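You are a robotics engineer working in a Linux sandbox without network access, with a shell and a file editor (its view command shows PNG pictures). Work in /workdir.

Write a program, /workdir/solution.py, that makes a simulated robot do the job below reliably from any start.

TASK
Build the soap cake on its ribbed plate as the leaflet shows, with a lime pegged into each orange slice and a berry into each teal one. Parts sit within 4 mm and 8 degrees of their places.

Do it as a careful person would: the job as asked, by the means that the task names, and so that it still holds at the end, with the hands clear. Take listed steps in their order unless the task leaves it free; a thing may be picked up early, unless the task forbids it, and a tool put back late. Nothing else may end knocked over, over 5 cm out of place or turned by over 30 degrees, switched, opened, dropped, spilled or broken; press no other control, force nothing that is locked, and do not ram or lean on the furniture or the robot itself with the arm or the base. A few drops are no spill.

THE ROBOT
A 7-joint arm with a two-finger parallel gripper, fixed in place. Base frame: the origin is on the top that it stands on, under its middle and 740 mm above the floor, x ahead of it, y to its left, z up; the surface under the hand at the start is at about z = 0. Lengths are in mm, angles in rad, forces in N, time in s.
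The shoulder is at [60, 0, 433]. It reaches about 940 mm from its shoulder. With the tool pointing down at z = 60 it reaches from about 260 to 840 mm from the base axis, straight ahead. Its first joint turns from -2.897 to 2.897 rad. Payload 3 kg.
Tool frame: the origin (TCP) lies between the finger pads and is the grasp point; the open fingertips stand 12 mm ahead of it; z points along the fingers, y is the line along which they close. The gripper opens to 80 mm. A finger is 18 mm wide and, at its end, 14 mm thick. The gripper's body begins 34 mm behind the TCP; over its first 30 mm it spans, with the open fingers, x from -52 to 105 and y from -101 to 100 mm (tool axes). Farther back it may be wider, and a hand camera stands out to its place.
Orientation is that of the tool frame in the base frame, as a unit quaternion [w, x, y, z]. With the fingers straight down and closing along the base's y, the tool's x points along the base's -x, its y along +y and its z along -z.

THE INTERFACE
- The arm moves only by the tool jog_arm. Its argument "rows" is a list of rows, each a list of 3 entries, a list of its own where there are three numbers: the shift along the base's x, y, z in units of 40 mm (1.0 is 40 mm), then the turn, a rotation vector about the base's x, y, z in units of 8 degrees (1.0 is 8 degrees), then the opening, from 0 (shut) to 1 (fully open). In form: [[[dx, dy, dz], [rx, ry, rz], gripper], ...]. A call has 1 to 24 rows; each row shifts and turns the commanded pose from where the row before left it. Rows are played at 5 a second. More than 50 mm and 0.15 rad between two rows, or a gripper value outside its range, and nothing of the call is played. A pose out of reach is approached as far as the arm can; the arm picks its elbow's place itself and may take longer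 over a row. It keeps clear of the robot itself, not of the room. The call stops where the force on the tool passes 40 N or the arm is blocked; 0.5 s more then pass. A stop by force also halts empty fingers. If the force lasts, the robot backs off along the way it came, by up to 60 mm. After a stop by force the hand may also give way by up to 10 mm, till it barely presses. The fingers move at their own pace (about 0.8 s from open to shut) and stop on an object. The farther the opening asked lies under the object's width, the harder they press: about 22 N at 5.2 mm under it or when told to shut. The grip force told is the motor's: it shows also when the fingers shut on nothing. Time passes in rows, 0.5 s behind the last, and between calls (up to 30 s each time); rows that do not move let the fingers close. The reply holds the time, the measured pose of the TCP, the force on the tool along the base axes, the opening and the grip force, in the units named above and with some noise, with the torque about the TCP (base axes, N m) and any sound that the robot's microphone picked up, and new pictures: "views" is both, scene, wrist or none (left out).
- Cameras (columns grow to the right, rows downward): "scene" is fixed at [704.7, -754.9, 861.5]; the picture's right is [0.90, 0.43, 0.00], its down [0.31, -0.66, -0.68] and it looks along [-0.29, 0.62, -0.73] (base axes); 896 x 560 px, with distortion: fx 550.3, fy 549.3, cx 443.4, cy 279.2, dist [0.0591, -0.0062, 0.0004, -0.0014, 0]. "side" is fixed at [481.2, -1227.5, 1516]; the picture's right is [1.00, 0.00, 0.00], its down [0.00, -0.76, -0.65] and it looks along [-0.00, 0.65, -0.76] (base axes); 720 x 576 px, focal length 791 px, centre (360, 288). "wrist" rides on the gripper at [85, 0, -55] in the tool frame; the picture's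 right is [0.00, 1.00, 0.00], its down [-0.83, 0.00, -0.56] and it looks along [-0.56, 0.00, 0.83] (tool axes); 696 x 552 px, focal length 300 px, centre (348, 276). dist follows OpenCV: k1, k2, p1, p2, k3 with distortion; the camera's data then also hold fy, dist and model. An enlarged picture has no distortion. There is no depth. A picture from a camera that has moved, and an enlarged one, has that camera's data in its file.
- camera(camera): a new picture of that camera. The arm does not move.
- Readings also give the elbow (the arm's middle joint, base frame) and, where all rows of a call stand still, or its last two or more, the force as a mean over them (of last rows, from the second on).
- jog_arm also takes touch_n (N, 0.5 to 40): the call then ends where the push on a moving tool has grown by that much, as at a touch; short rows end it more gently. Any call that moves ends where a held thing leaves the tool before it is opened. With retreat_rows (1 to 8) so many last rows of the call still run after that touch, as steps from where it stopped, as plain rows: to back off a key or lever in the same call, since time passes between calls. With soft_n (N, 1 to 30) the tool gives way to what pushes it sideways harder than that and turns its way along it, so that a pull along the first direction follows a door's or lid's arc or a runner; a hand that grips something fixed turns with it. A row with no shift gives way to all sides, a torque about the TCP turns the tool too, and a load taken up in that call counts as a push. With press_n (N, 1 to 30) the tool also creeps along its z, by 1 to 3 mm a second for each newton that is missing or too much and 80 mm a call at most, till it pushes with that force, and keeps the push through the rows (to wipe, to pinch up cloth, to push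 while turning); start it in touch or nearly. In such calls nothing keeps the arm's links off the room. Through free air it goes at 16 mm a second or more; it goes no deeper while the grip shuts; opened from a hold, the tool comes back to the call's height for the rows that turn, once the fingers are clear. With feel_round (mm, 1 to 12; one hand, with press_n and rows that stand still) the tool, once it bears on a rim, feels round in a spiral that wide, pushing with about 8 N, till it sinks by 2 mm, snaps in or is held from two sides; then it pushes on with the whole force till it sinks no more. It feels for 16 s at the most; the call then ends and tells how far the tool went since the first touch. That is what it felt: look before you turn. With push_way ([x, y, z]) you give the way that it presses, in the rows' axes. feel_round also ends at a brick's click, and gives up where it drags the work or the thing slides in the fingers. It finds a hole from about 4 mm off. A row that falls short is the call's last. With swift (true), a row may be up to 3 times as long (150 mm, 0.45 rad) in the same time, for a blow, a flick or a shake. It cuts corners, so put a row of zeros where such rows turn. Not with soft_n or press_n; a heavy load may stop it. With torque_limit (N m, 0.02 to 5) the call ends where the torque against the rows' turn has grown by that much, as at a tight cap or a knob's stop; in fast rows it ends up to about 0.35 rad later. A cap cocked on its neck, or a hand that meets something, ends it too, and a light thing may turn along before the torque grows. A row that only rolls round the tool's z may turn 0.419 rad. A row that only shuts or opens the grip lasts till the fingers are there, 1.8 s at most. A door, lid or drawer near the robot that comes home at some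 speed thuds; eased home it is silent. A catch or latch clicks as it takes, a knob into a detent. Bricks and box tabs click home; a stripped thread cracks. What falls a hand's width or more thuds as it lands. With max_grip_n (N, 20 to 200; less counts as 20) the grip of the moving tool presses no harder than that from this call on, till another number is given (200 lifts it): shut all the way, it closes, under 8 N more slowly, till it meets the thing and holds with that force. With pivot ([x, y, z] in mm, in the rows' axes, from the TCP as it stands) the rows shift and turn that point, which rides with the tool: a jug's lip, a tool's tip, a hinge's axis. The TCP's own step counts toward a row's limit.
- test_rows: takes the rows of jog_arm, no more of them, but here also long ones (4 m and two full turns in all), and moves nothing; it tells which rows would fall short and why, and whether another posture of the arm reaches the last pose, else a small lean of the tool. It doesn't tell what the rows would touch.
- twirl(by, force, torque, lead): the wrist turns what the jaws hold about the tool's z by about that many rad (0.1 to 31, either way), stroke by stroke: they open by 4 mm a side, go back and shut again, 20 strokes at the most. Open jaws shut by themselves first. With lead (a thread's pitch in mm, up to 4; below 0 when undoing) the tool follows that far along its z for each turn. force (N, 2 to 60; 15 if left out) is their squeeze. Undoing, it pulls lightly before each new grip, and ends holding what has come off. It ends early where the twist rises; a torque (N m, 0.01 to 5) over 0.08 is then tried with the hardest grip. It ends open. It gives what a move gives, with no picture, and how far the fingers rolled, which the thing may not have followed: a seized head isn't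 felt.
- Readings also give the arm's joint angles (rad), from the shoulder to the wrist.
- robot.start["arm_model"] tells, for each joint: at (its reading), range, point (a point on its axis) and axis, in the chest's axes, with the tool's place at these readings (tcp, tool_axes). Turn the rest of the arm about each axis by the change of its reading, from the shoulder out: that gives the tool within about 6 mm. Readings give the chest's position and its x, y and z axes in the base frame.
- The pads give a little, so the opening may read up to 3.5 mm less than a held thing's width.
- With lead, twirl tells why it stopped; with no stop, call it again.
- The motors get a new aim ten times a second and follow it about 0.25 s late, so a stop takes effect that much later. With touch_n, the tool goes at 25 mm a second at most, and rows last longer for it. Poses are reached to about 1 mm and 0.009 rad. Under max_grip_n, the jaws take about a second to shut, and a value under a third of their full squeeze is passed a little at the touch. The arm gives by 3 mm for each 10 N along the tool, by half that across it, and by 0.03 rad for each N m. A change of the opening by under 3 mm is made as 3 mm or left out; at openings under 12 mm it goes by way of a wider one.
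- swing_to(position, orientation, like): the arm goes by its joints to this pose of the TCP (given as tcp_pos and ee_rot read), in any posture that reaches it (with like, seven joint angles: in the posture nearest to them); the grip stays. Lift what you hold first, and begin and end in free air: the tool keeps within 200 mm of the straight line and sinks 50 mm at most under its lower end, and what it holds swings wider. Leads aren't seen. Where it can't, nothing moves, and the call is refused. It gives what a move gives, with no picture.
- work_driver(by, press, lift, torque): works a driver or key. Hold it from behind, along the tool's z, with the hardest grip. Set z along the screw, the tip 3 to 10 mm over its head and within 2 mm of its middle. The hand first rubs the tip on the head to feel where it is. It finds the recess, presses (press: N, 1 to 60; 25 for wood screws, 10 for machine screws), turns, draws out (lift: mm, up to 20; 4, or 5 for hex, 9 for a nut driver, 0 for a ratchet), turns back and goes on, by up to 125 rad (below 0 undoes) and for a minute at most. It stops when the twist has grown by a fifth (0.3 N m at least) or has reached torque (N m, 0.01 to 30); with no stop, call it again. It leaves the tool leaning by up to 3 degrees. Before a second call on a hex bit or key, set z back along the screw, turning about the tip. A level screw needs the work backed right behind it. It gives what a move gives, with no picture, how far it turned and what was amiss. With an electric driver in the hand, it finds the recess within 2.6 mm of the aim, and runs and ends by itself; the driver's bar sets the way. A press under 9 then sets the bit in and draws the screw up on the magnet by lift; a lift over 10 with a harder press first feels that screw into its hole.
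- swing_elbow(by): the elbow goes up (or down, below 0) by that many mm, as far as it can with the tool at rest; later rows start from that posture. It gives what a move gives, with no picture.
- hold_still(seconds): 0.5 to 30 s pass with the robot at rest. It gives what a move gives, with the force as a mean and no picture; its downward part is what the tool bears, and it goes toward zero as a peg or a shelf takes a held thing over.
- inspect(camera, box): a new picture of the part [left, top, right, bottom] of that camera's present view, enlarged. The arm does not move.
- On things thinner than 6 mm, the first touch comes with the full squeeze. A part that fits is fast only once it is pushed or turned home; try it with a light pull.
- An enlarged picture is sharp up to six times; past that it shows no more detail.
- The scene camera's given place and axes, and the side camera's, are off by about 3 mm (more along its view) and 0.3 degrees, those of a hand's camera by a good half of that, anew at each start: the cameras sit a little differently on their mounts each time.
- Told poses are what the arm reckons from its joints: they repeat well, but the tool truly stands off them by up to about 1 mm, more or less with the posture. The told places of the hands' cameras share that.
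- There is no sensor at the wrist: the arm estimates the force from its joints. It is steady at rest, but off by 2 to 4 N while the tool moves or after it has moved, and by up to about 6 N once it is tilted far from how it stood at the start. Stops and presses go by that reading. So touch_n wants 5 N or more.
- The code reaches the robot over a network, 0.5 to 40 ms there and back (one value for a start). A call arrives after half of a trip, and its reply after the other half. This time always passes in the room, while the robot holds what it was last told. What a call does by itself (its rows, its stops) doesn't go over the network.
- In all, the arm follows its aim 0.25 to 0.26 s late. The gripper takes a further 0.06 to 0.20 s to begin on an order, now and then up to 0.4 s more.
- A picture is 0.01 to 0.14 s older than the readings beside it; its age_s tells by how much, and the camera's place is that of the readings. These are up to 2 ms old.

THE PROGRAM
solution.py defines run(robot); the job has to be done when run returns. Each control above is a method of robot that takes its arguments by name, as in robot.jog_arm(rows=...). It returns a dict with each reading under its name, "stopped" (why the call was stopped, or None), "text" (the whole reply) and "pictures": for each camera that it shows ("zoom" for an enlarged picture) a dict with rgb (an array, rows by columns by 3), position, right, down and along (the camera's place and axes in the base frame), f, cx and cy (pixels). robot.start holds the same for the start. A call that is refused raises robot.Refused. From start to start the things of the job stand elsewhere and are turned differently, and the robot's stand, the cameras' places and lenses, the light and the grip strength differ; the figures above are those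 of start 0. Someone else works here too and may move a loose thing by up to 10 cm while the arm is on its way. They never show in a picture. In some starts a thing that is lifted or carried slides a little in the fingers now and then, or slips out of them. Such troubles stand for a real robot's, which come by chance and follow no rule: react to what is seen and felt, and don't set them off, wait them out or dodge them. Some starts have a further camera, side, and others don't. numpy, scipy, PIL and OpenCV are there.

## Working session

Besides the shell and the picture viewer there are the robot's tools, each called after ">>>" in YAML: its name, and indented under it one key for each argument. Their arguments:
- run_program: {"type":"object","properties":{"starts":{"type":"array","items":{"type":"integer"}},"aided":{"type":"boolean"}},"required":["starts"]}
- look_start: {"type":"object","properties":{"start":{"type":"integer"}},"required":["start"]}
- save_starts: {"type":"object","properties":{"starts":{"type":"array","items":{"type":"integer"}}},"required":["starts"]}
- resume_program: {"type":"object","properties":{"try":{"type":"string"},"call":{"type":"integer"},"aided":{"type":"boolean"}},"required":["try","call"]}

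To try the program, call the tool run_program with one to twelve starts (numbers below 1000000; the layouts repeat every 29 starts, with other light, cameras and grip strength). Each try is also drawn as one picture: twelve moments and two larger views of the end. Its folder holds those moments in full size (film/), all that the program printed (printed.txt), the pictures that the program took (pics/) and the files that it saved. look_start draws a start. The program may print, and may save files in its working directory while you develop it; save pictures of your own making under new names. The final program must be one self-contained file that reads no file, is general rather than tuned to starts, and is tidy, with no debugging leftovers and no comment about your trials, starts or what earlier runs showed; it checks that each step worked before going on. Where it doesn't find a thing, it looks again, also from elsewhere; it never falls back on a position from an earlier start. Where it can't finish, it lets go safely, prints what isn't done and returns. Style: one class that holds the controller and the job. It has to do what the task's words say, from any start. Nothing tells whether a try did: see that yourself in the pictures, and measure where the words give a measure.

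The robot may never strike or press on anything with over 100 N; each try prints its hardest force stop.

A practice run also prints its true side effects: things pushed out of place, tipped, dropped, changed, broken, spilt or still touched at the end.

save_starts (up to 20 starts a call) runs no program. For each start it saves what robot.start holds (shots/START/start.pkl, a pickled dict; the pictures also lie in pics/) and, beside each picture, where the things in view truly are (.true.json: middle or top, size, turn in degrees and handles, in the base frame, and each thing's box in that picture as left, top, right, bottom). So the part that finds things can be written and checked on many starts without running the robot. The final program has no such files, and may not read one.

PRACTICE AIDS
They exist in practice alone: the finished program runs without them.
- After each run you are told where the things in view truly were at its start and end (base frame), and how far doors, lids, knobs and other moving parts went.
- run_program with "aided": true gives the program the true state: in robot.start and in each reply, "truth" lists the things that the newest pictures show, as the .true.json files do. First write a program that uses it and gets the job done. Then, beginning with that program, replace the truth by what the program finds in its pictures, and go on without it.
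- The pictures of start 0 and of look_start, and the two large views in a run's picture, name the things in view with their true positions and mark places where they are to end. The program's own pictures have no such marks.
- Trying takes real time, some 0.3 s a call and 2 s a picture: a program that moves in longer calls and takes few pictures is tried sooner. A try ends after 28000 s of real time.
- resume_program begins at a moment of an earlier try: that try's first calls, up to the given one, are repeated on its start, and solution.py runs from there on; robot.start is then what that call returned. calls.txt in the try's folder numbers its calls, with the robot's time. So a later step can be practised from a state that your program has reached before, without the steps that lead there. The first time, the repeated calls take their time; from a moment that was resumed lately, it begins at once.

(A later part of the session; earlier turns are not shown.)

>>> run_program:
  starts: [116,119,120,122,123,127,129,130,131,134,135,137]

```text
start 116: the program ran to its end; ended at 852 s after 685 calls; force stops 0; side effects: none; picture: runs/026_start116/film.png
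truly, at the start (base frame, mm): lemongrass soap slice middle [356.0, -244.0, 20.0], turned -48.0 degrees; pegged soap lime middle [662.0, -393.0, 25.0], turned 97.0 degrees; mint soap slice middle [255.0, 36.0, 29.0], turned -135.0 degrees; soap berry middle [486.0, -264.0, 26.0], turned -119.0 degrees; lemongrass soap slice middle [276.0, 327.0, 20.0], turned -155.0 degrees; pegged soap lime middle [540.0, -380.0, 16.0], turned 126.0 degrees; mint soap slice middle [226.0, -166.0, 20.0], turned -84.0 degrees; soap berry middle [650.0, -9.0, 26.0], turned 175.0 degrees; lemongrass soap slice middle [277.0, 140.0, 29.0], turned -67.0 degrees; pegged soap lime middle [639.0, -115.0, 25.0], turned -31.0 degrees; mint soap slice middle [453.0, 144.0, 29.0], turned 12.0 degrees; soap berry middle [827.0, -177.0, 26.0], turned 0.0 degrees; lemongrass soap slice middle [402.0, 43.0, 29.0], turned -155.0 degrees; pegged soap lime middle [700.0, -83.0, 25.0], turned 70.0 degrees; mint soap slice middle [194.0, 230.0, 26.0], turned 152.0 degrees; soap berry middle [529.0, 38.0, 26.0], turned 38.0 degrees
truly, at the end (base frame, mm): lemongrass soap slice middle [440.0, -140.0, 45.0], turned -135.0 degrees; pegged soap lime middle [521.0, -143.0, 69.0], turned 45.0 degrees; mint soap slice middle [424.0, -101.0, 45.0], turned -180.0 degrees; soap berry middle [480.0, -41.0, 70.0], turned 176.0 degrees; lemongrass soap slice middle [519.0, -61.0, 45.0], turned 46.0 degrees; pegged soap lime middle [521.0, -60.0, 69.0], turned 134.0 degrees; mint soap slice middle [535.0, -101.0, 45.0], turned 0.0 degrees; soap berry middle [421.0, -101.0, 70.0], turned 128.0 degrees; lemongrass soap slice middle [440.0, -62.0, 45.0], turned 135.0 degrees; pegged soap lime middle [439.0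, -142.0, 69.0], turned -45.0 degrees; mint soap slice middle [480.0, -157.0, 45.0], turned -90.0 degrees; soap berry middle [538.0, -102.0, 70.0], turned -164.0 degrees; lemongrass soap slice middle [519.0, -141.0, 45.0], turned -46.0 degrees; pegged soap lime middle [439.0, -60.0, 69.0], turned -135.0 degrees; mint soap slice middle [480.0, -44.0, 45.0], turned 90.0 degrees; soap berry middle [481.0, -160.0, 70.0], turned -110.0 degrees
346MB 1623s 0 setbacks; The cake is complete.

start 119: the program ran to its end; ended at 1015 s after 790 calls; force stops 0; side effects: none; picture: runs/026_start119/film.png
truly, at the start (base frame, mm): lemongrass soap slice middle [464.0, 287.0, 24.0], turned 52.0 degrees; pegged soap lime middle [531.0, 220.0, 25.0], turned 87.0 degrees; mint soap slice middle [594.0, 410.0, 25.0], turned -39.0 degrees; soap berry middle [237.0, 117.0, 9.0], turned -137.0 degrees; lemongrass soap slice middle [877.0, 203.0, 29.0], turned 20.0 degrees; pegged soap lime middle [318.0, 139.0, 16.0], turned 81.0 degrees; mint soap slice middle [695.0, 433.0, 29.0], turned 164.0 degrees; soap berry middle [366.0, -48.0, 30.0], turned -135.0 degrees; lemongrass soap slice middle [789.0, 369.0, 27.0], turned 13.0 degrees; pegged soap lime middle [474.0, -168.0, 25.0], turned 173.0 degrees; mint soap slice middle [710.0, 85.0, 29.0], turned 133.0 degrees; soap berry middle [346.0, -267.0, 26.0], turned -51.0 degrees; lemongrass soap slice middle [603.0, 182.0, 29.0], turned 135.0 degrees; pegged soap lime middle [509.0, -98.0, 25.0], turned -7.0 degrees; mint soap slice middle [667.0, 246.0, 29.0], turned 135.0 degrees; soap berry middle [587.0, -7.0, 26.0], turned 108.0 degrees
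truly, at the end (base frame, mm): lemongrass soap slice middle [426.0, 126.0, 45.0], turned 135.0 degrees; pegged soap lime middle [508.0, 129.0, 69.0], turned 134.0 degrees; mint soap slice middle [465.0, 31.0, 45.0], turned -90.0 degrees; soap berry middle [464.0, 146.0, 70.0], turned -117.0 degrees; lemongrass soap slice middle [426.0, 47.0, 45.0], turned -135.0 degrees; pegged soap lime middle [424.0, 128.0, 69.0], turned 45.0 degrees; mint soap slice middle [465.0, 143.0, 45.0], turned 90.0 degrees; soap berry middle [523.0, 86.0, 70.0], turned -170.0 degrees; lemongrass soap slice middle [506.0, 126.0, 45.0], turned 45.0 degrees; pegged soap lime middle [507.0, 46.0, 69.0], turned 45.0 degrees; mint soap slice middle [521.0, 86.0, 45.0], turned 0.0 degrees; soap berry middle [465.0, 29.0, 70.0], turned -37.0 degrees; lemongrass soap slice middle [505.0, 47.0, 45.0], turned -45.0 degrees; pegged soap lime middle [424.0, 46.0, 69.0], turned -45.0 degrees; mint soap slice middle [409.0, 86.0, 45.0], turned -179.0 degrees; soap berry middle [406.0, 86.0, 70.0], turned 167.0 degrees
377MB 1972s 0 setbacks; The cake is complete.

start 120: the program ran to its end; ended at 1051 s after 814 calls; force stops 0; side effects: none; picture: runs/026_start120/film.png
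truly, at the start (base frame, mm): lemongrass soap slice middle [517.0, 341.0, 24.0], turned -115.0 degrees; pegged soap lime middle [235.0, 18.0, 25.0], turned -143.0 degrees; mint soap slice middle [692.0, 300.0, 29.0], turned -31.0 degrees; soap berry middle [346.0, 135.0, 26.0], turned -123.0 degrees; lemongrass soap slice middle [767.0, 216.0, 29.0], turned 135.0 degrees; pegged soap lime middle [223.0, -70.0, 16.0], turned -137.0 degrees; mint soap slice middle [466.0, 424.0, 20.0], turned 41.0 degrees; soap berry middle [676.0, 32.0, 26.0], turned 97.0 degrees; lemongrass soap slice middle [766.0, 345.0, 29.0], turned 135.0 degrees; pegged soap lime middle [525.0, -51.0, 25.0], turned 55.0 degrees; mint soap slice middle [598.0, -1.0, 29.0], turned 127.0 degrees; soap berry middle [281.0, -190.0, 26.0], turned 60.0 degrees; lemongrass soap slice middle [688.0, 167.0, 29.0], turned 137.0 degrees; pegged soap lime middle [466.0, -121.0, 25.0], turned 176.0 degrees; mint soap slice middle [837.0, 294.0, 29.0], turned 109.0 degrees; soap berry middle [578.0, -81.0, 26.0], turned 178.0 degrees
truly, at the end (base frame, mm): lemongrass soap slice middle [540.0, 83.0, 45.0], turned -45.0 degrees; pegged soap lime middle [460.0, 164.0, 69.0], turned 45.0 degrees; mint soap slice middle [500.0, 178.0, 45.0], turned 90.0 degrees; soap berry middle [500.0, 180.0, 70.0], turned -125.0 degrees; lemongrass soap slice middle [461.0, 162.0, 45.0], turned 135.0 degrees; pegged soap lime middle [542.0, 163.0, 69.0], turned 135.0 degrees; mint soap slice middle [501.0, 66.0, 45.0], turned -90.0 degrees; soap berry middle [559.0, 121.0, 70.0], turned 132.0 degrees; lemongrass soap slice middle [461.0, 82.0, 45.0], turned -135.0 degrees; pegged soap lime middle [460.0, 81.0, 69.0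], turned 134.0 degrees; mint soap slice middle [445.0, 121.0, 45.0], turned -180.0 degrees; soap berry middle [502.0, 65.0, 70.0], turned 19.0 degrees; lemongrass soap slice middle [540.0, 161.0, 45.0], turned 45.0 degrees; pegged soap lime middle [542.0, 81.0, 69.0], turned -135.0 degrees; mint soap slice middle [557.0, 121.0, 45.0], turned 0.0 degrees; soap berry middle [442.0, 122.0, 70.0], turned -157.0 degrees
362MB 1940s 2 setbacks; The cake is complete.

start 122: the program ran to its end; ended at 1033 s after 799 calls; force stops 0; side effects: none; picture: runs/026_start122/film.png
truly, at the start (base frame, mm): lemongrass soap slice middle [567.0, 413.0, 20.0], turned 52.0 degrees; pegged soap lime middle [207.0, -4.0, 13.0], turned 139.0 degrees; mint soap slice middle [546.0, 255.0, 29.0], turned 171.0 degrees; soap berry middle [221.0, -170.0, 26.0], turned 18.0 degrees; lemongrass soap slice middle [732.0, 181.0, 29.0], turned 135.0 degrees; pegged soap lime middle [222.0, 52.0, 16.0], turned 52.0 degrees; mint soap slice middle [665.0, 374.0, 29.0], turned 135.0 degrees; soap berry middle [431.0, -60.0, 26.0], turned -37.0 degrees; lemongrass soap slice middle [883.0, 216.0, 29.0], turned 79.0 degrees; pegged soap lime middle [496.0, -129.0, 25.0], turned 0.0 degrees; mint soap slice middle [558.0, -63.0, 29.0], turned 115.0 degrees; soap berry middle [380.0, -240.0, 26.0], turned -91.0 degrees; lemongrass soap slice middle [603.0, 182.0, 29.0], turned 135.0 degrees; pegged soap lime middle [419.0, -101.0, 29.0], turned -135.0 degrees; mint soap slice middle [817.0, 150.0, 29.0], turned 116.0 degrees; soap berry middle [445.0, -168.0, 26.0], turned 2.0 degrees
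truly, at the end (base frame, mm): lemongrass soap slice middle [505.0, 126.0, 45.0], turned 46.0 degrees; pegged soap lime middle [425.0, 127.0, 69.0], turned 45.0 degrees; mint soap slice middle [520.0, 87.0, 45.0], turned 0.0 degrees; soap berry middle [464.0, 27.0, 70.0], turned -5.0 degrees; lemongrass soap slice middle [426.0, 125.0, 45.0], turned 135.0 degrees; pegged soap lime middle [506.0, 44.0, 69.0], turned 45.0 degrees; mint soap slice middle [465.0, 142.0, 45.0], turned 90.0 degrees; soap berry middle [465.0, 144.0, 70.0], turned 51.0 degrees; lemongrass soap slice middle [505.0, 46.0, 45.0], turned -45.0 degrees; pegged soap lime middle [507.0, 127.0, 69.0], turned -45.0 degrees; mint soap slice middle [409.0, 85.0, 45.0], turned -180.0 degrees; soap berry middle [523.0, 86.0, 70.0], turned -62.0 degrees; lemongrass soap slice middle [427.0, 47.0, 45.0], turned -135.0 degrees; pegged soap lime middle [426.0, 45.0, 69.0], turned -45.0 degrees; mint soap slice middle [464.0, 30.0, 45.0], turned -90.0 degrees; soap berry middle [407.0, 85.0, 70.0], turned 74.0 degrees
350MB 1947s 0 setbacks; The cake is complete.

start 123: the program ran to its end; ended at 1098 s after 877 calls; force stops 0; side effects: none; picture: runs/026_start123/film.png
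truly, at the start (base frame, mm): lemongrass soap slice middle [81.0, -379.0, 20.0], turned -40.0 degrees; pegged soap lime middle [287.0, -658.0, 25.0], turned 59.0 degrees; mint soap slice middle [124.0, -184.0, 25.0], turned 179.0 degrees; soap berry middle [165.0, -535.0, 26.0], turned 105.0 degrees; lemongrass soap slice middle [318.0, 21.0, 29.0], turned 1.0 degrees; pegged soap lime middle [239.0, -616.0, 29.0], turned 177.0 degrees; mint soap slice middle [221.0, 85.0, 29.0], turned 154.0 degrees; soap berry middle [371.0, -371.0, 18.0], turned -179.0 degrees; lemongrass soap slice middle [384.0, 122.0, 27.0], turned 168.0 degrees; pegged soap lime middle [293.0, -531.0, 29.0], turned -90.0 degrees; mint soap slice middle [439.0, -346.0, 29.0], turned 34.0 degrees; soap berry middle [424.0, -632.0, 26.0], turned -52.0 degrees; lemongrass soap slice middle [352.0, -140.0, 29.0], turned -34.0 degrees; pegged soap lime middle [431.0, -495.0, 25.0], turned -131.0 degrees; mint soap slice middle [298.0, -55.0, 29.0], turned -180.0 degrees; soap berry middle [368.0, -531.0, 30.0], turned -90.0 degrees
truly, at the end (base frame, mm): lemongrass soap slice middle [268.0, -254.0, 45.0], turned 91.0 degrees; pegged soap lime middle [267.0, -369.0, 69.0], turned 0.0 degrees; mint soap slice middle [228.0, -270.0, 45.0], turned 135.0 degrees; soap berry middle [309.0, -268.0, 70.0], turned 142.0 degrees; lemongrass soap slice middle [267.0, -366.0, 45.0], turned -90.0 degrees; pegged soap lime middle [268.0, -252.0, 69.0], turned -179.0 degrees; mint soap slice middle [307.0, -350.0, 45.0], turned -45.0 degrees; soap berry middle [227.0, -350.0, 70.0], turned -54.0 degrees; lemongrass soap slice middle [325.0, -310.0, 45.0], turned 0.0 degrees; pegged soap lime middle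 [210.0, -310.0, 69.0], turned -90.0 degrees; mint soap slice middle [228.0, -349.0, 45.0], turned -135.0 degrees; soap berry middle [309.0, -352.0, 70.0], turned -47.0 degrees; lemongrass soap slice middle [212.0, -310.0, 45.0], turned 179.0 degrees; pegged soap lime middle [328.0, -310.0, 69.0], turned -89.0 degrees; mint soap slice middle [308.0, -270.0, 45.0], turned 46.0 degrees; soap berry middle [226.0, -268.0, 70.0], turned -82.0 degrees
360MB 2026s 4 setbacks; The cake is complete.

start 127: the program ran to its end; ended at 959 s after 772 calls; force stops 0; side effects: none; picture: runs/026_start127/film.png
truly, at the start (base frame, mm): lemongrass soap slice middle [564.0, 208.0, 29.0], turned 81.0 degrees; pegged soap lime middle [228.0, 24.0, 16.0], turned -95.0 degrees; mint soap slice middle [392.0, 309.0, 20.0], turned -117.0 degrees; soap berry middle [233.0, -174.0, 26.0], turned 77.0 degrees; lemongrass soap slice middle [740.0, 169.0, 29.0], turned -10.0 degrees; pegged soap lime middle [380.0, 186.0, 16.0], turned -20.0 degrees; mint soap slice middle [666.0, 419.0, 29.0], turned 136.0 degrees; soap berry middle [453.0, -208.0, 26.0], turned 146.0 degrees; lemongrass soap slice middle [782.0, 340.0, 29.0], turned -38.0 degrees; pegged soap lime middle [394.0, -15.0, 25.0], turned 32.0 degrees; mint soap slice middle [628.0, 28.0, 29.0], turned 151.0 degrees; soap berry middle [328.0, -236.0, 26.0], turned 49.0 degrees; lemongrass soap slice middle [617.0, 147.0, 29.0], turned 136.0 degrees; pegged soap lime middle [451.0, -63.0, 16.0], turned -60.0 degrees; mint soap slice middle [666.0, 246.0, 29.0], turned 135.0 degrees; soap berry middle [402.0, -175.0, 26.0], turned -161.0 degrees
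truly, at the end (base frame, mm): lemongrass soap slice middle [425.0, 46.0, 45.0], turned -135.0 degrees; pegged soap lime middle [424.0, 128.0, 69.0], turned 45.0 degrees; mint soap slice middle [464.0, 30.0, 45.0], turned -90.0 degrees; soap berry middle [464.0, 28.0, 70.0], turned 172.0 degrees; lemongrass soap slice middle [504.0, 47.0, 45.0], turned -45.0 degrees; pegged soap lime middle [423.0, 45.0, 69.0], turned -45.0 degrees; mint soap slice middle [465.0, 142.0, 45.0], turned 90.0 degrees; soap berry middle [524.0, 86.0, 70.0], turned 148.0 degrees; lemongrass soap slice middle [426.0, 126.0, 45.0], turned 135.0 degrees; pegged soap lime middle [506.0, 45.0, 69.0], turned 45.0 degrees; mint soap slice middle [521.0, 86.0, 45.0], turned 0.0 degrees; soap berry middle [465.0, 144.0, 70.0], turned 160.0 degrees; lemongrass soap slice middle [504.0, 125.0, 45.0], turned 45.0 degrees; pegged soap lime middle [506.0, 127.0, 69.0], turned 134.0 degrees; mint soap slice middle [409.0, 86.0, 45.0], turned -180.0 degrees; soap berry middle [405.0, 86.0, 70.0], turned -133.0 degrees
355MB 1821s 0 setbacks; The cake is complete.

start 129: the program ran to its end; ended at 1020 s after 809 calls; force stops 0; side effects: none; picture: runs/026_start129/film.png
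truly, at the start (base frame, mm): lemongrass soap slice middle [697.0, 410.0, 29.0], turned 158.0 degrees; pegged soap lime middle [180.0, 6.0, 16.0], turned 85.0 degrees; mint soap slice middle [383.0, 323.0, 20.0], turned -37.0 degrees; soap berry middle [173.0, -116.0, 26.0], turned 163.0 degrees; lemongrass soap slice middle [741.0, 307.0, 29.0], turned -63.0 degrees; pegged soap lime middle [251.0, 26.0, 25.0], turned -22.0 degrees; mint soap slice middle [569.0, 319.0, 29.0], turned 134.0 degrees; soap berry middle [366.0, -48.0, 30.0], turned -135.0 degrees; lemongrass soap slice middle [846.0, 219.0, 29.0], turned -49.0 degrees; pegged soap lime middle [439.0, -37.0, 16.0], turned 115.0 degrees; mint soap slice middle [512.0, -71.0, 29.0], turned 137.0 degrees; soap berry middle [320.0, -215.0, 26.0], turned 161.0 degrees; lemongrass soap slice middle [692.0, 69.0, 29.0], turned -81.0 degrees; pegged soap lime middle [574.0, -44.0, 25.0], turned -139.0 degrees; mint soap slice middle [667.0, 246.0, 29.0], turned 135.0 degrees; soap berry middle [442.0, -137.0, 26.0], turned -64.0 degrees
truly, at the end (base frame, mm): lemongrass soap slice middle [505.0, 46.0, 45.0], turned -45.0 degrees; pegged soap lime middle [506.0, 43.0, 69.0], turned -133.0 degrees; mint soap slice middle [521.0, 86.0, 45.0], turned 0.0 degrees; soap berry middle [466.0, 145.0, 70.0], turned -87.0 degrees; lemongrass soap slice middle [425.0, 47.0, 45.0], turned -135.0 degrees; pegged soap lime middle [423.0, 127.0, 69.0], turned -135.0 degrees; mint soap slice middle [409.0, 87.0, 45.0], turned -180.0 degrees; soap berry middle [466.0, 27.0, 70.0], turned -77.0 degrees; lemongrass soap slice middle [425.0, 125.0, 45.0], turned 135.0 degrees; pegged soap lime middle [506.0, 127.0,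 69.0], turned 134.0 degrees; mint soap slice middle [466.0, 30.0, 45.0], turned -90.0 degrees; soap berry middle [406.0, 86.0, 70.0], turned -52.0 degrees; lemongrass soap slice middle [504.0, 125.0, 45.0], turned 45.0 degrees; pegged soap lime middle [424.0, 46.0, 69.0], turned -45.0 degrees; mint soap slice middle [465.0, 143.0, 45.0], turned 91.0 degrees; soap berry middle [523.0, 86.0, 70.0], turned -18.0 degrees
387MB 1908s 1 setbacks; The cake is complete.

start 130: the program ran to its end; ended at 1050 s after 867 calls; force stops 0; side effects: none; picture: runs/026_start130/film.png
truly, at the start (base frame, mm): lemongrass soap slice middle [624.0, 304.0, 29.0], turned -141.0 degrees; pegged soap lime middle [196.0, -121.0, 25.0], turned 77.0 degrees; mint soap slice middle [671.0, 406.0, 29.0], turned -62.0 degrees; soap berry middle [344.0, 163.0, 17.0], turned 126.0 degrees; lemongrass soap slice middle [768.0, 152.0, 29.0], turned 23.0 degrees; pegged soap lime middle [260.0, 102.0, 16.0], turned 40.0 degrees; mint soap slice middle [390.0, 302.0, 20.0], turned 47.0 degrees; soap berry middle [549.0, -110.0, 26.0], turned -76.0 degrees; lemongrass soap slice middle [730.0, 309.0, 29.0], turned 135.0 degrees; pegged soap lime middle [473.0, -144.0, 25.0], turned 113.0 degrees; mint soap slice middle [638.0, 44.0, 29.0], turned -15.0 degrees; soap berry middle [395.0, -217.0, 26.0], turned 88.0 degrees; lemongrass soap slice middle [603.0, 182.0, 29.0], turned 135.0 degrees; pegged soap lime middle [516.0, -51.0, 25.0], turned 25.0 degrees; mint soap slice middle [667.0, 246.0, 29.0], turned 135.0 degrees; soap berry middle [463.0, -94.0, 26.0], turned 59.0 degrees
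truly, at the end (base frame, mm): lemongrass soap slice middle [504.0, 47.0, 45.0], turned -46.0 degrees; pegged soap lime middle [424.0, 129.0, 69.0], turned 44.0 degrees; mint soap slice middle [465.0, 31.0, 45.0], turned -90.0 degrees; soap berry middle [464.0, 145.0, 70.0], turned 111.0 degrees; lemongrass soap slice middle [504.0, 126.0, 45.0], turned 45.0 degrees; pegged soap lime middle [506.0, 45.0, 69.0], turned 45.0 degrees; mint soap slice middle [409.0, 86.0, 45.0], turned -179.0 degrees; soap berry middle [406.0, 85.0, 70.0], turned -42.0 degrees; lemongrass soap slice middle [426.0, 127.0, 45.0], turned 135.0 degrees; pegged soap lime middle [424.0, 44.0, 69.0], turned -46.0 degrees; mint soap slice middle [520.0, 86.0, 45.0], turned 0.0 degrees; soap berry middle [465.0, 28.0, 70.0], turned 89.0 degrees; lemongrass soap slice middle [425.0, 46.0, 45.0], turned -134.0 degrees; pegged soap lime middle [506.0, 129.0, 69.0], turned 135.0 degrees; mint soap slice middle [464.0, 143.0, 45.0], turned 90.0 degrees; soap berry middle [523.0, 86.0, 70.0], turned 77.0 degrees
344MB 2026s 31 setbacks; Not done: cream

start 131: the program ran to its end; ended at 962 s after 765 calls; force stops 0; side effects: none; picture: runs/026_start131/film.png
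truly, at the start (base frame, mm): lemongrass soap slice middle [486.0, 403.0, 20.0], turned -26.0 degrees; pegged soap lime middle [322.0, 152.0, 16.0], turned -37.0 degrees; mint soap slice middle [421.0, 253.0, 24.0], turned 3.0 degrees; soap berry middle [235.0, 61.0, 17.0], turned 129.0 degrees; lemongrass soap slice middle [810.0, 121.0, 29.0], turned -131.0 degrees; pegged soap lime middle [280.0, 83.0, 16.0], turned 73.0 degrees; mint soap slice middle [627.0, 369.0, 29.0], turned -132.0 degrees; soap berry middle [464.0, -22.0, 18.0], turned -62.0 degrees; lemongrass soap slice middle [730.0, 309.0, 29.0], turned 135.0 degrees; pegged soap lime middle [564.0, -51.0, 25.0], turned 103.0 degrees; mint soap slice middle [673.0, 75.0, 29.0], turned 113.0 degrees; soap berry middle [269.0, -202.0, 26.0], turned -46.0 degrees; lemongrass soap slice middle [603.0, 182.0, 29.0], turned 135.0 degrees; pegged soap lime middle [517.0, -115.0, 25.0], turned -156.0 degrees; mint soap slice middle [667.0, 246.0, 29.0], turned 135.0 degrees; soap berry middle [450.0, -175.0, 26.0], turned 55.0 degrees
truly, at the end (base frame, mm): lemongrass soap slice middle [505.0, 46.0, 45.0], turned -46.0 degrees; pegged soap lime middle [507.0, 44.0, 69.0], turned -135.0 degrees; mint soap slice middle [465.0, 30.0, 45.0], turned -90.0 degrees; soap berry middle [465.0, 29.0, 70.0], turned 97.0 degrees; lemongrass soap slice middle [426.0, 126.0, 45.0], turned 135.0 degrees; pegged soap lime middle [424.0, 127.0, 69.0], turned 45.0 degrees; mint soap slice middle [465.0, 142.0, 45.0], turned 90.0 degrees; soap berry middle [523.0, 87.0, 70.0], turned -125.0 degrees; lemongrass soap slice middle [505.0, 126.0, 45.0], turned 45.0 degrees; pegged soap lime middle [508.0, 128.0, 69.0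], turned -45.0 degrees; mint soap slice middle [410.0, 86.0, 45.0], turned 180.0 degrees; soap berry middle [407.0, 86.0, 70.0], turned -6.0 degrees; lemongrass soap slice middle [425.0, 47.0, 45.0], turned -135.0 degrees; pegged soap lime middle [424.0, 45.0, 69.0], turned -45.0 degrees; mint soap slice middle [521.0, 87.0, 45.0], turned 0.0 degrees; soap berry middle [465.0, 144.0, 70.0], turned 114.0 degrees
362MB 1819s 1 setbacks; The cake is complete.

start 134: the program ran to its end; ended at 1030 s after 829 calls; force stops 0; side effects: none; picture: runs/026_start134/film.png
truly, at the start (base frame, mm): lemongrass soap slice middle [680.0, 487.0, 24.0], turned -151.0 degrees; pegged soap lime middle [269.0, 117.0, 16.0], turned 103.0 degrees; mint soap slice middle [592.0, 285.0, 29.0], turned 19.0 degrees; soap berry middle [183.0, -149.0, 26.0], turned 116.0 degrees; lemongrass soap slice middle [824.0, 170.0, 29.0], turned -43.0 degrees; pegged soap lime middle [157.0, -124.0, 25.0], turned 130.0 degrees; mint soap slice middle [784.0, 399.0, 24.0], turned -79.0 degrees; soap berry middle [489.0, -139.0, 26.0], turned 139.0 degrees; lemongrass soap slice middle [730.0, 309.0, 29.0], turned 135.0 degrees; pegged soap lime middle [404.0, -31.0, 25.0], turned -153.0 degrees; mint soap slice middle [708.0, 92.0, 29.0], turned 154.0 degrees; soap berry middle [424.0, -226.0, 26.0], turned 28.0 degrees; lemongrass soap slice middle [631.0, 147.0, 29.0], turned -22.0 degrees; pegged soap lime middle [455.0, -159.0, 16.0], turned 93.0 degrees; mint soap slice middle [667.0, 246.0, 29.0], turned 135.0 degrees; soap berry middle [620.0, -40.0, 26.0], turned -98.0 degrees
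truly, at the end (base frame, mm): lemongrass soap slice middle [504.0, 46.0, 45.0], turned -45.0 degrees; pegged soap lime middle [505.0, 44.0, 69.0], turned 45.0 degrees; mint soap slice middle [521.0, 85.0, 45.0], turned 0.0 degrees; soap berry middle [407.0, 86.0, 70.0], turned -121.0 degrees; lemongrass soap slice middle [425.0, 126.0, 45.0], turned 135.0 degrees; pegged soap lime middle [424.0, 127.0, 69.0], turned 45.0 degrees; mint soap slice middle [464.0, 143.0, 45.0], turned 90.0 degrees; soap berry middle [464.0, 146.0, 70.0], turned -133.0 degrees; lemongrass soap slice middle [505.0, 126.0, 45.0], turned 46.0 degrees; pegged soap lime middle [424.0, 45.0, 69.0], turned -45.0 degrees; mint soap slice middle [465.0, 31.0, 45.0], turned -90.0 degrees; soap berry middle [465.0, 28.0, 70.0], turned 93.0 degrees; lemongrass soap slice middle [425.0, 47.0, 45.0], turned -136.0 degrees; pegged soap lime middle [507.0, 129.0, 69.0], turned -45.0 degrees; mint soap slice middle [410.0, 86.0, 45.0], turned 180.0 degrees; soap berry middle [523.0, 85.0, 70.0], turned -65.0 degrees
357MB 1960s 1 setbacks; The cake is complete.

start 135: the program ran to its end; ended at 988 s after 785 calls; force stops 0; side effects: none; picture: runs/026_start135/film.png
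truly, at the start (base frame, mm): lemongrass soap slice middle [538.0, 247.0, 29.0], turned 135.0 degrees; pegged soap lime middle [371.0, 172.0, 16.0], turned -62.0 degrees; mint soap slice middle [528.0, 378.0, 20.0], turned 130.0 degrees; soap berry middle [270.0, 78.0, 17.0], turned 100.0 degrees; lemongrass soap slice middle [876.0, 188.0, 29.0], turned 169.0 degrees; pegged soap lime middle [209.0, -186.0, 25.0], turned -19.0 degrees; mint soap slice middle [449.0, 470.0, 20.0], turned -54.0 degrees; soap berry middle [489.0, -130.0, 26.0], turned 147.0 degrees; lemongrass soap slice middle [768.0, 347.0, 29.0], turned -57.0 degrees; pegged soap lime middle [472.0, -77.0, 16.0], turned 140.0 degrees; mint soap slice middle [609.0, 2.0, 29.0], turned -171.0 degrees; soap berry middle [274.0, -236.0, 26.0], turned 139.0 degrees; lemongrass soap slice middle [603.0, 182.0, 29.0], turned 135.0 degrees; pegged soap lime middle [537.0, -67.0, 25.0], turned -171.0 degrees; mint soap slice middle [667.0, 246.0, 29.0], turned 135.0 degrees; soap berry middle [429.0, -175.0, 26.0], turned 137.0 degrees
truly, at the end (base frame, mm): lemongrass soap slice middle [426.0, 48.0, 45.0], turned -134.0 degrees; pegged soap lime middle [505.0, 45.0, 69.0], turned 45.0 degrees; mint soap slice middle [409.0, 86.0, 45.0], turned -180.0 degrees; soap berry middle [465.0, 27.0, 70.0], turned 117.0 degrees; lemongrass soap slice middle [504.0, 47.0, 45.0], turned -45.0 degrees; pegged soap lime middle [425.0, 127.0, 69.0], turned 47.0 degrees; mint soap slice middle [464.0, 30.0, 45.0], turned -90.0 degrees; soap berry middle [523.0, 86.0, 70.0], turned 172.0 degrees; lemongrass soap slice middle [426.0, 126.0, 45.0], turned 135.0 degrees; pegged soap lime middle [506.0, 129.0,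 69.0], turned -45.0 degrees; mint soap slice middle [521.0, 86.0, 45.0], turned 0.0 degrees; soap berry middle [406.0, 85.0, 70.0], turned -158.0 degrees; lemongrass soap slice middle [504.0, 126.0, 45.0], turned 45.0 degrees; pegged soap lime middle [425.0, 46.0, 69.0], turned -45.0 degrees; mint soap slice middle [465.0, 142.0, 45.0], turned 91.0 degrees; soap berry middle [465.0, 145.0, 70.0], turned -166.0 degrees
356MB 1823s 0 setbacks; The cake is complete.

start 137: the program ran to its end; ended at 1215 s after 943 calls; force stops 0; side effects: none; picture: runs/026_start137/film.png
truly, at the start (base frame, mm): lemongrass soap slice middle [346.0, 239.0, 20.0], turned 48.0 degrees; pegged soap lime middle [167.0, -37.0, 16.0], turned 78.0 degrees; mint soap slice middle [456.0, 446.0, 20.0], turned -50.0 degrees; soap berry middle [293.0, 148.0, 17.0], turned -37.0 degrees; lemongrass soap slice middle [754.0, 177.0, 29.0], turned 146.0 degrees; pegged soap lime middle [246.0, 62.0, 8.0], turned 155.0 degrees; mint soap slice middle [601.0, 284.0, 29.0], turned 151.0 degrees; soap berry middle [501.0, -67.0, 26.0], turned -9.0 degrees; lemongrass soap slice middle [840.0, 333.0, 25.0], turned 171.0 degrees; pegged soap lime middle [506.0, -144.0, 25.0], turned 97.0 degrees; mint soap slice middle [605.0, -18.0, 29.0], turned 32.0 degrees; soap berry middle [385.0, -211.0, 26.0], turned 114.0 degrees; lemongrass soap slice middle [645.0, 157.0, 29.0], turned 49.0 degrees; pegged soap lime middle [473.0, -131.0, 16.0], turned -68.0 degrees; mint soap slice middle [667.0, 246.0, 29.0], turned 135.0 degrees; soap berry middle [404.0, -3.0, 26.0], turned -96.0 degrees
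truly, at the end (base frame, mm): lemongrass soap slice middle [505.0, 47.0, 45.0], turned -44.0 degrees; pegged soap lime middle [425.0, 127.0, 69.0], turned -135.0 degrees; mint soap slice middle [465.0, 31.0, 45.0], turned -90.0 degrees; soap berry middle [465.0, 28.0, 70.0], turned -1.0 degrees; lemongrass soap slice middle [426.0, 126.0, 45.0], turned 136.0 degrees; pegged soap lime middle [424.0, 44.0, 69.0], turned 134.0 degrees; mint soap slice middle [409.0, 85.0, 45.0], turned -180.0 degrees; soap berry middle [407.0, 85.0, 70.0], turned 35.0 degrees; lemongrass soap slice middle [505.0, 126.0, 45.0], turned 45.0 degrees; pegged soap lime middle [507.0, 45.0, 69.0], turned -135.0 degrees; mint soap slice middle [521.0, 87.0, 45.0], turned 0.0 degrees; soap berry middle [524.0, 86.0, 70.0], turned 166.0 degrees; lemongrass soap slice middle [426.0, 46.0, 45.0], turned -134.0 degrees; pegged soap lime middle [506.0, 127.0, 69.0], turned 135.0 degrees; mint soap slice middle [465.0, 142.0, 45.0], turned 90.0 degrees; soap berry middle [465.0, 146.0, 70.0], turned 103.0 degrees
367MB 2245s 5 setbacks; The cake is complete.
```

```bash
cd /workdir && python tmp/lg.py 026 130 | head -150
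```

```text
== 026_start130
 340 PICK teal [637.2 43.4 29.5] t0 h-15 cost 0.9 w53/79 [637. 43. 46.] lean 0 cam 0 sl 0 -> [521. 86. 25.] t0 l0 1s #53 call 299
   356 stopped jog_arm stopped in row 5: the held thing left the tool; the commanded pose is now the measured one [1.0, 0.0, -3.6]
   362 SEARCH [638. 44. 96.] {'teal': 1}
   390 rec teal [635.5 38.7 29.4] t0 h-14 sup 0.95 n3 #55
   390 ### Setback: a teal part slipped out of the fingers.
 595 PICK lime [ 472.7 -143.9 25.5] t0 h-67 cost 3.1 w13/21 [ 469. -146. 46.] lean 32 cam 32 sl 0 -> [424. 45. 53.] t0 l33 1s #100 call 479
   624 hole measure_holes #104 None
 669 PICK lime [ 195.7 -121.3 25.7] t0 h-103 cost 1.3 w13/27 [ 196. -121. 39.] lean 18 cam 18 sl 0 -> [423. 127. 53.] t0 l18 4s #112 call 537
   692 REFUSED swing_to it found no way there; nothing moved [0.23, 0.72, -0.98, 2.75, -2.07, -0.5, 1.57] [1.13, 0.95, -1.83, 2.84, -0.92, 0.54, 0.4]
   699 fit check_load lime #115 d [ 5.8 0.4 -3.8] r [ 2.3 7.1 -1.5] sup 0.62
   699 ### Setback: the arm falls short of its way.
   699 REFUSED swing_to it found no way there; nothing moved [0.72, 1.68, -1.68, 2.45, -2.33, -0.57, 2.06] [1.12, 0.82, -1.84, 2.84, -1.12, 0.54, 0.54]
   704 REFUSED swing_to it found no way there; nothing moved [0.72, 1.68, -1.68, 2.45, -2.33, -0.57, 2.06] [0.53, 0.86, -0.84, 2.61, -1.45, -0.11, 0.3]
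       (x2 more)
   721 fit check_load lime #116 d [ 1.8 -1.4 3.1] r [ 2.4 19. 1. ] sup 0.64
   721 ### Setback: a lime part slid in the fingers.
   721 REFUSED swing_to it found no way there; nothing moved [1.21, 0.8, -0.96, 2.28, -2.14, -0.53, 0.32] [0.97, 0.57, -0.64, 2.54, -1.07, -0.32, 0.77]
 902 PICK cream [ 291.7 -228.7 30.7] t0 h-5 cost 0.3 w32/46 [ 292. -229. 34.] lean 0 cam 0 sl 0 -> [464. 87. 71.] t0 l0 0s #162 call 725
   910 fit reach_for cream #163 d [0. 0. 0.] r [ 0. -0. 0.] sup 0.00
   910 SEARCH [ 292. -229. 9.] {'cream': 1}
   932 rec cream [ 290.7 -194.3 27.1] t41 h153 sup 0.96 n3 #164
   932 ### Setback: a cream part is not where it was.
   950 rec cream [ 290.7 -194.3 27.2] t44 h154 sup 0.99 n3 #166
   950 ### Setback: no grasp for any cream part.
 950 PICK cream [ 290.7 -194.3 27.2] t44 h154 cost 3.9 w32/40 [ 291. -197. 34.] lean 13 cam 3 sl 13 way [-11. -14.] -> [464. 87. 71.] t0 l45 2s #167 c
   971 fit check_load cream #169 d [-1.5 -0.3 2.9] r [ -0.1 -15.3 -1.6] sup 0.68
   976 stopped swing_to the arm was blocked (hand on something outside); the commanded pose is now the measured one [1.0, -1.1, -2.0]
   979 ### Setback: the arm was blocked (hand on something outside); the commanded pose is now the measured one.
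   979 stopped swing_to the arm was blocked (hand on something outside); the commanded pose is now the measured one [0.4, 1.2, -1.3]
   982 ### Setback: the arm was blocked (hand on something outside); the commanded pose is now the measured one.
   982 stopped swing_to the arm was blocked (hand on something outside); the commanded pose is now the measured one [1.4, 1.2, -2.5]
   985 ### Setback: the arm was blocked (hand on something outside); the commanded pose is now the measured one.
   985 stopped swing_to the arm was blocked (hand on something outside); the commanded pose is now the measured one [1.3, 1.2, -2.3]
   987 ### Setback: the arm was blocked (hand on something outside); the commanded pose is now the measured one.
   987 stopped swing_to the arm was blocked (hand on something outside); the commanded pose is now the measured one [1.5, 0.7, -2.5]
   990 ### Setback: the arm was blocked (hand on something outside); the commanded pose is now the measured one.
   990 stopped swing_to the arm was blocked (hand on something outside); the commanded pose is now the measured one [1.5, 0.7, -2.6]
   992 ### Setback: the arm was blocked (hand on something outside); the commanded pose is now the measured one.
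   992 stopped swing_to the arm was blocked (hand on something outside); the commanded pose is now the measured one [1.5, 0.7, -2.7]
   994 ### Setback: the arm was blocked (hand on something outside); the commanded pose is now the measured one.
   994 stopped swing_to the arm was blocked (hand on something outside); the commanded pose is now the measured one [1.6, 0.8, -2.4]
   997 ### Setback: the arm was blocked (hand on something outside); the commanded pose is now the measured one.
   997 stopped swing_to the arm was blocked (hand on something outside); the commanded pose is now the measured one [1.5, 0.7, -2.7]
   1000 ### Setback: the arm was blocked (hand on something outside); the commanded pose is now the measured one.
   1000 stopped swing_to the arm was blocked (hand on something outside); the commanded pose is now the measured one [1.0, 0.7, -2.6]
... 38 more; last:    1050 ### Not done: cream
```

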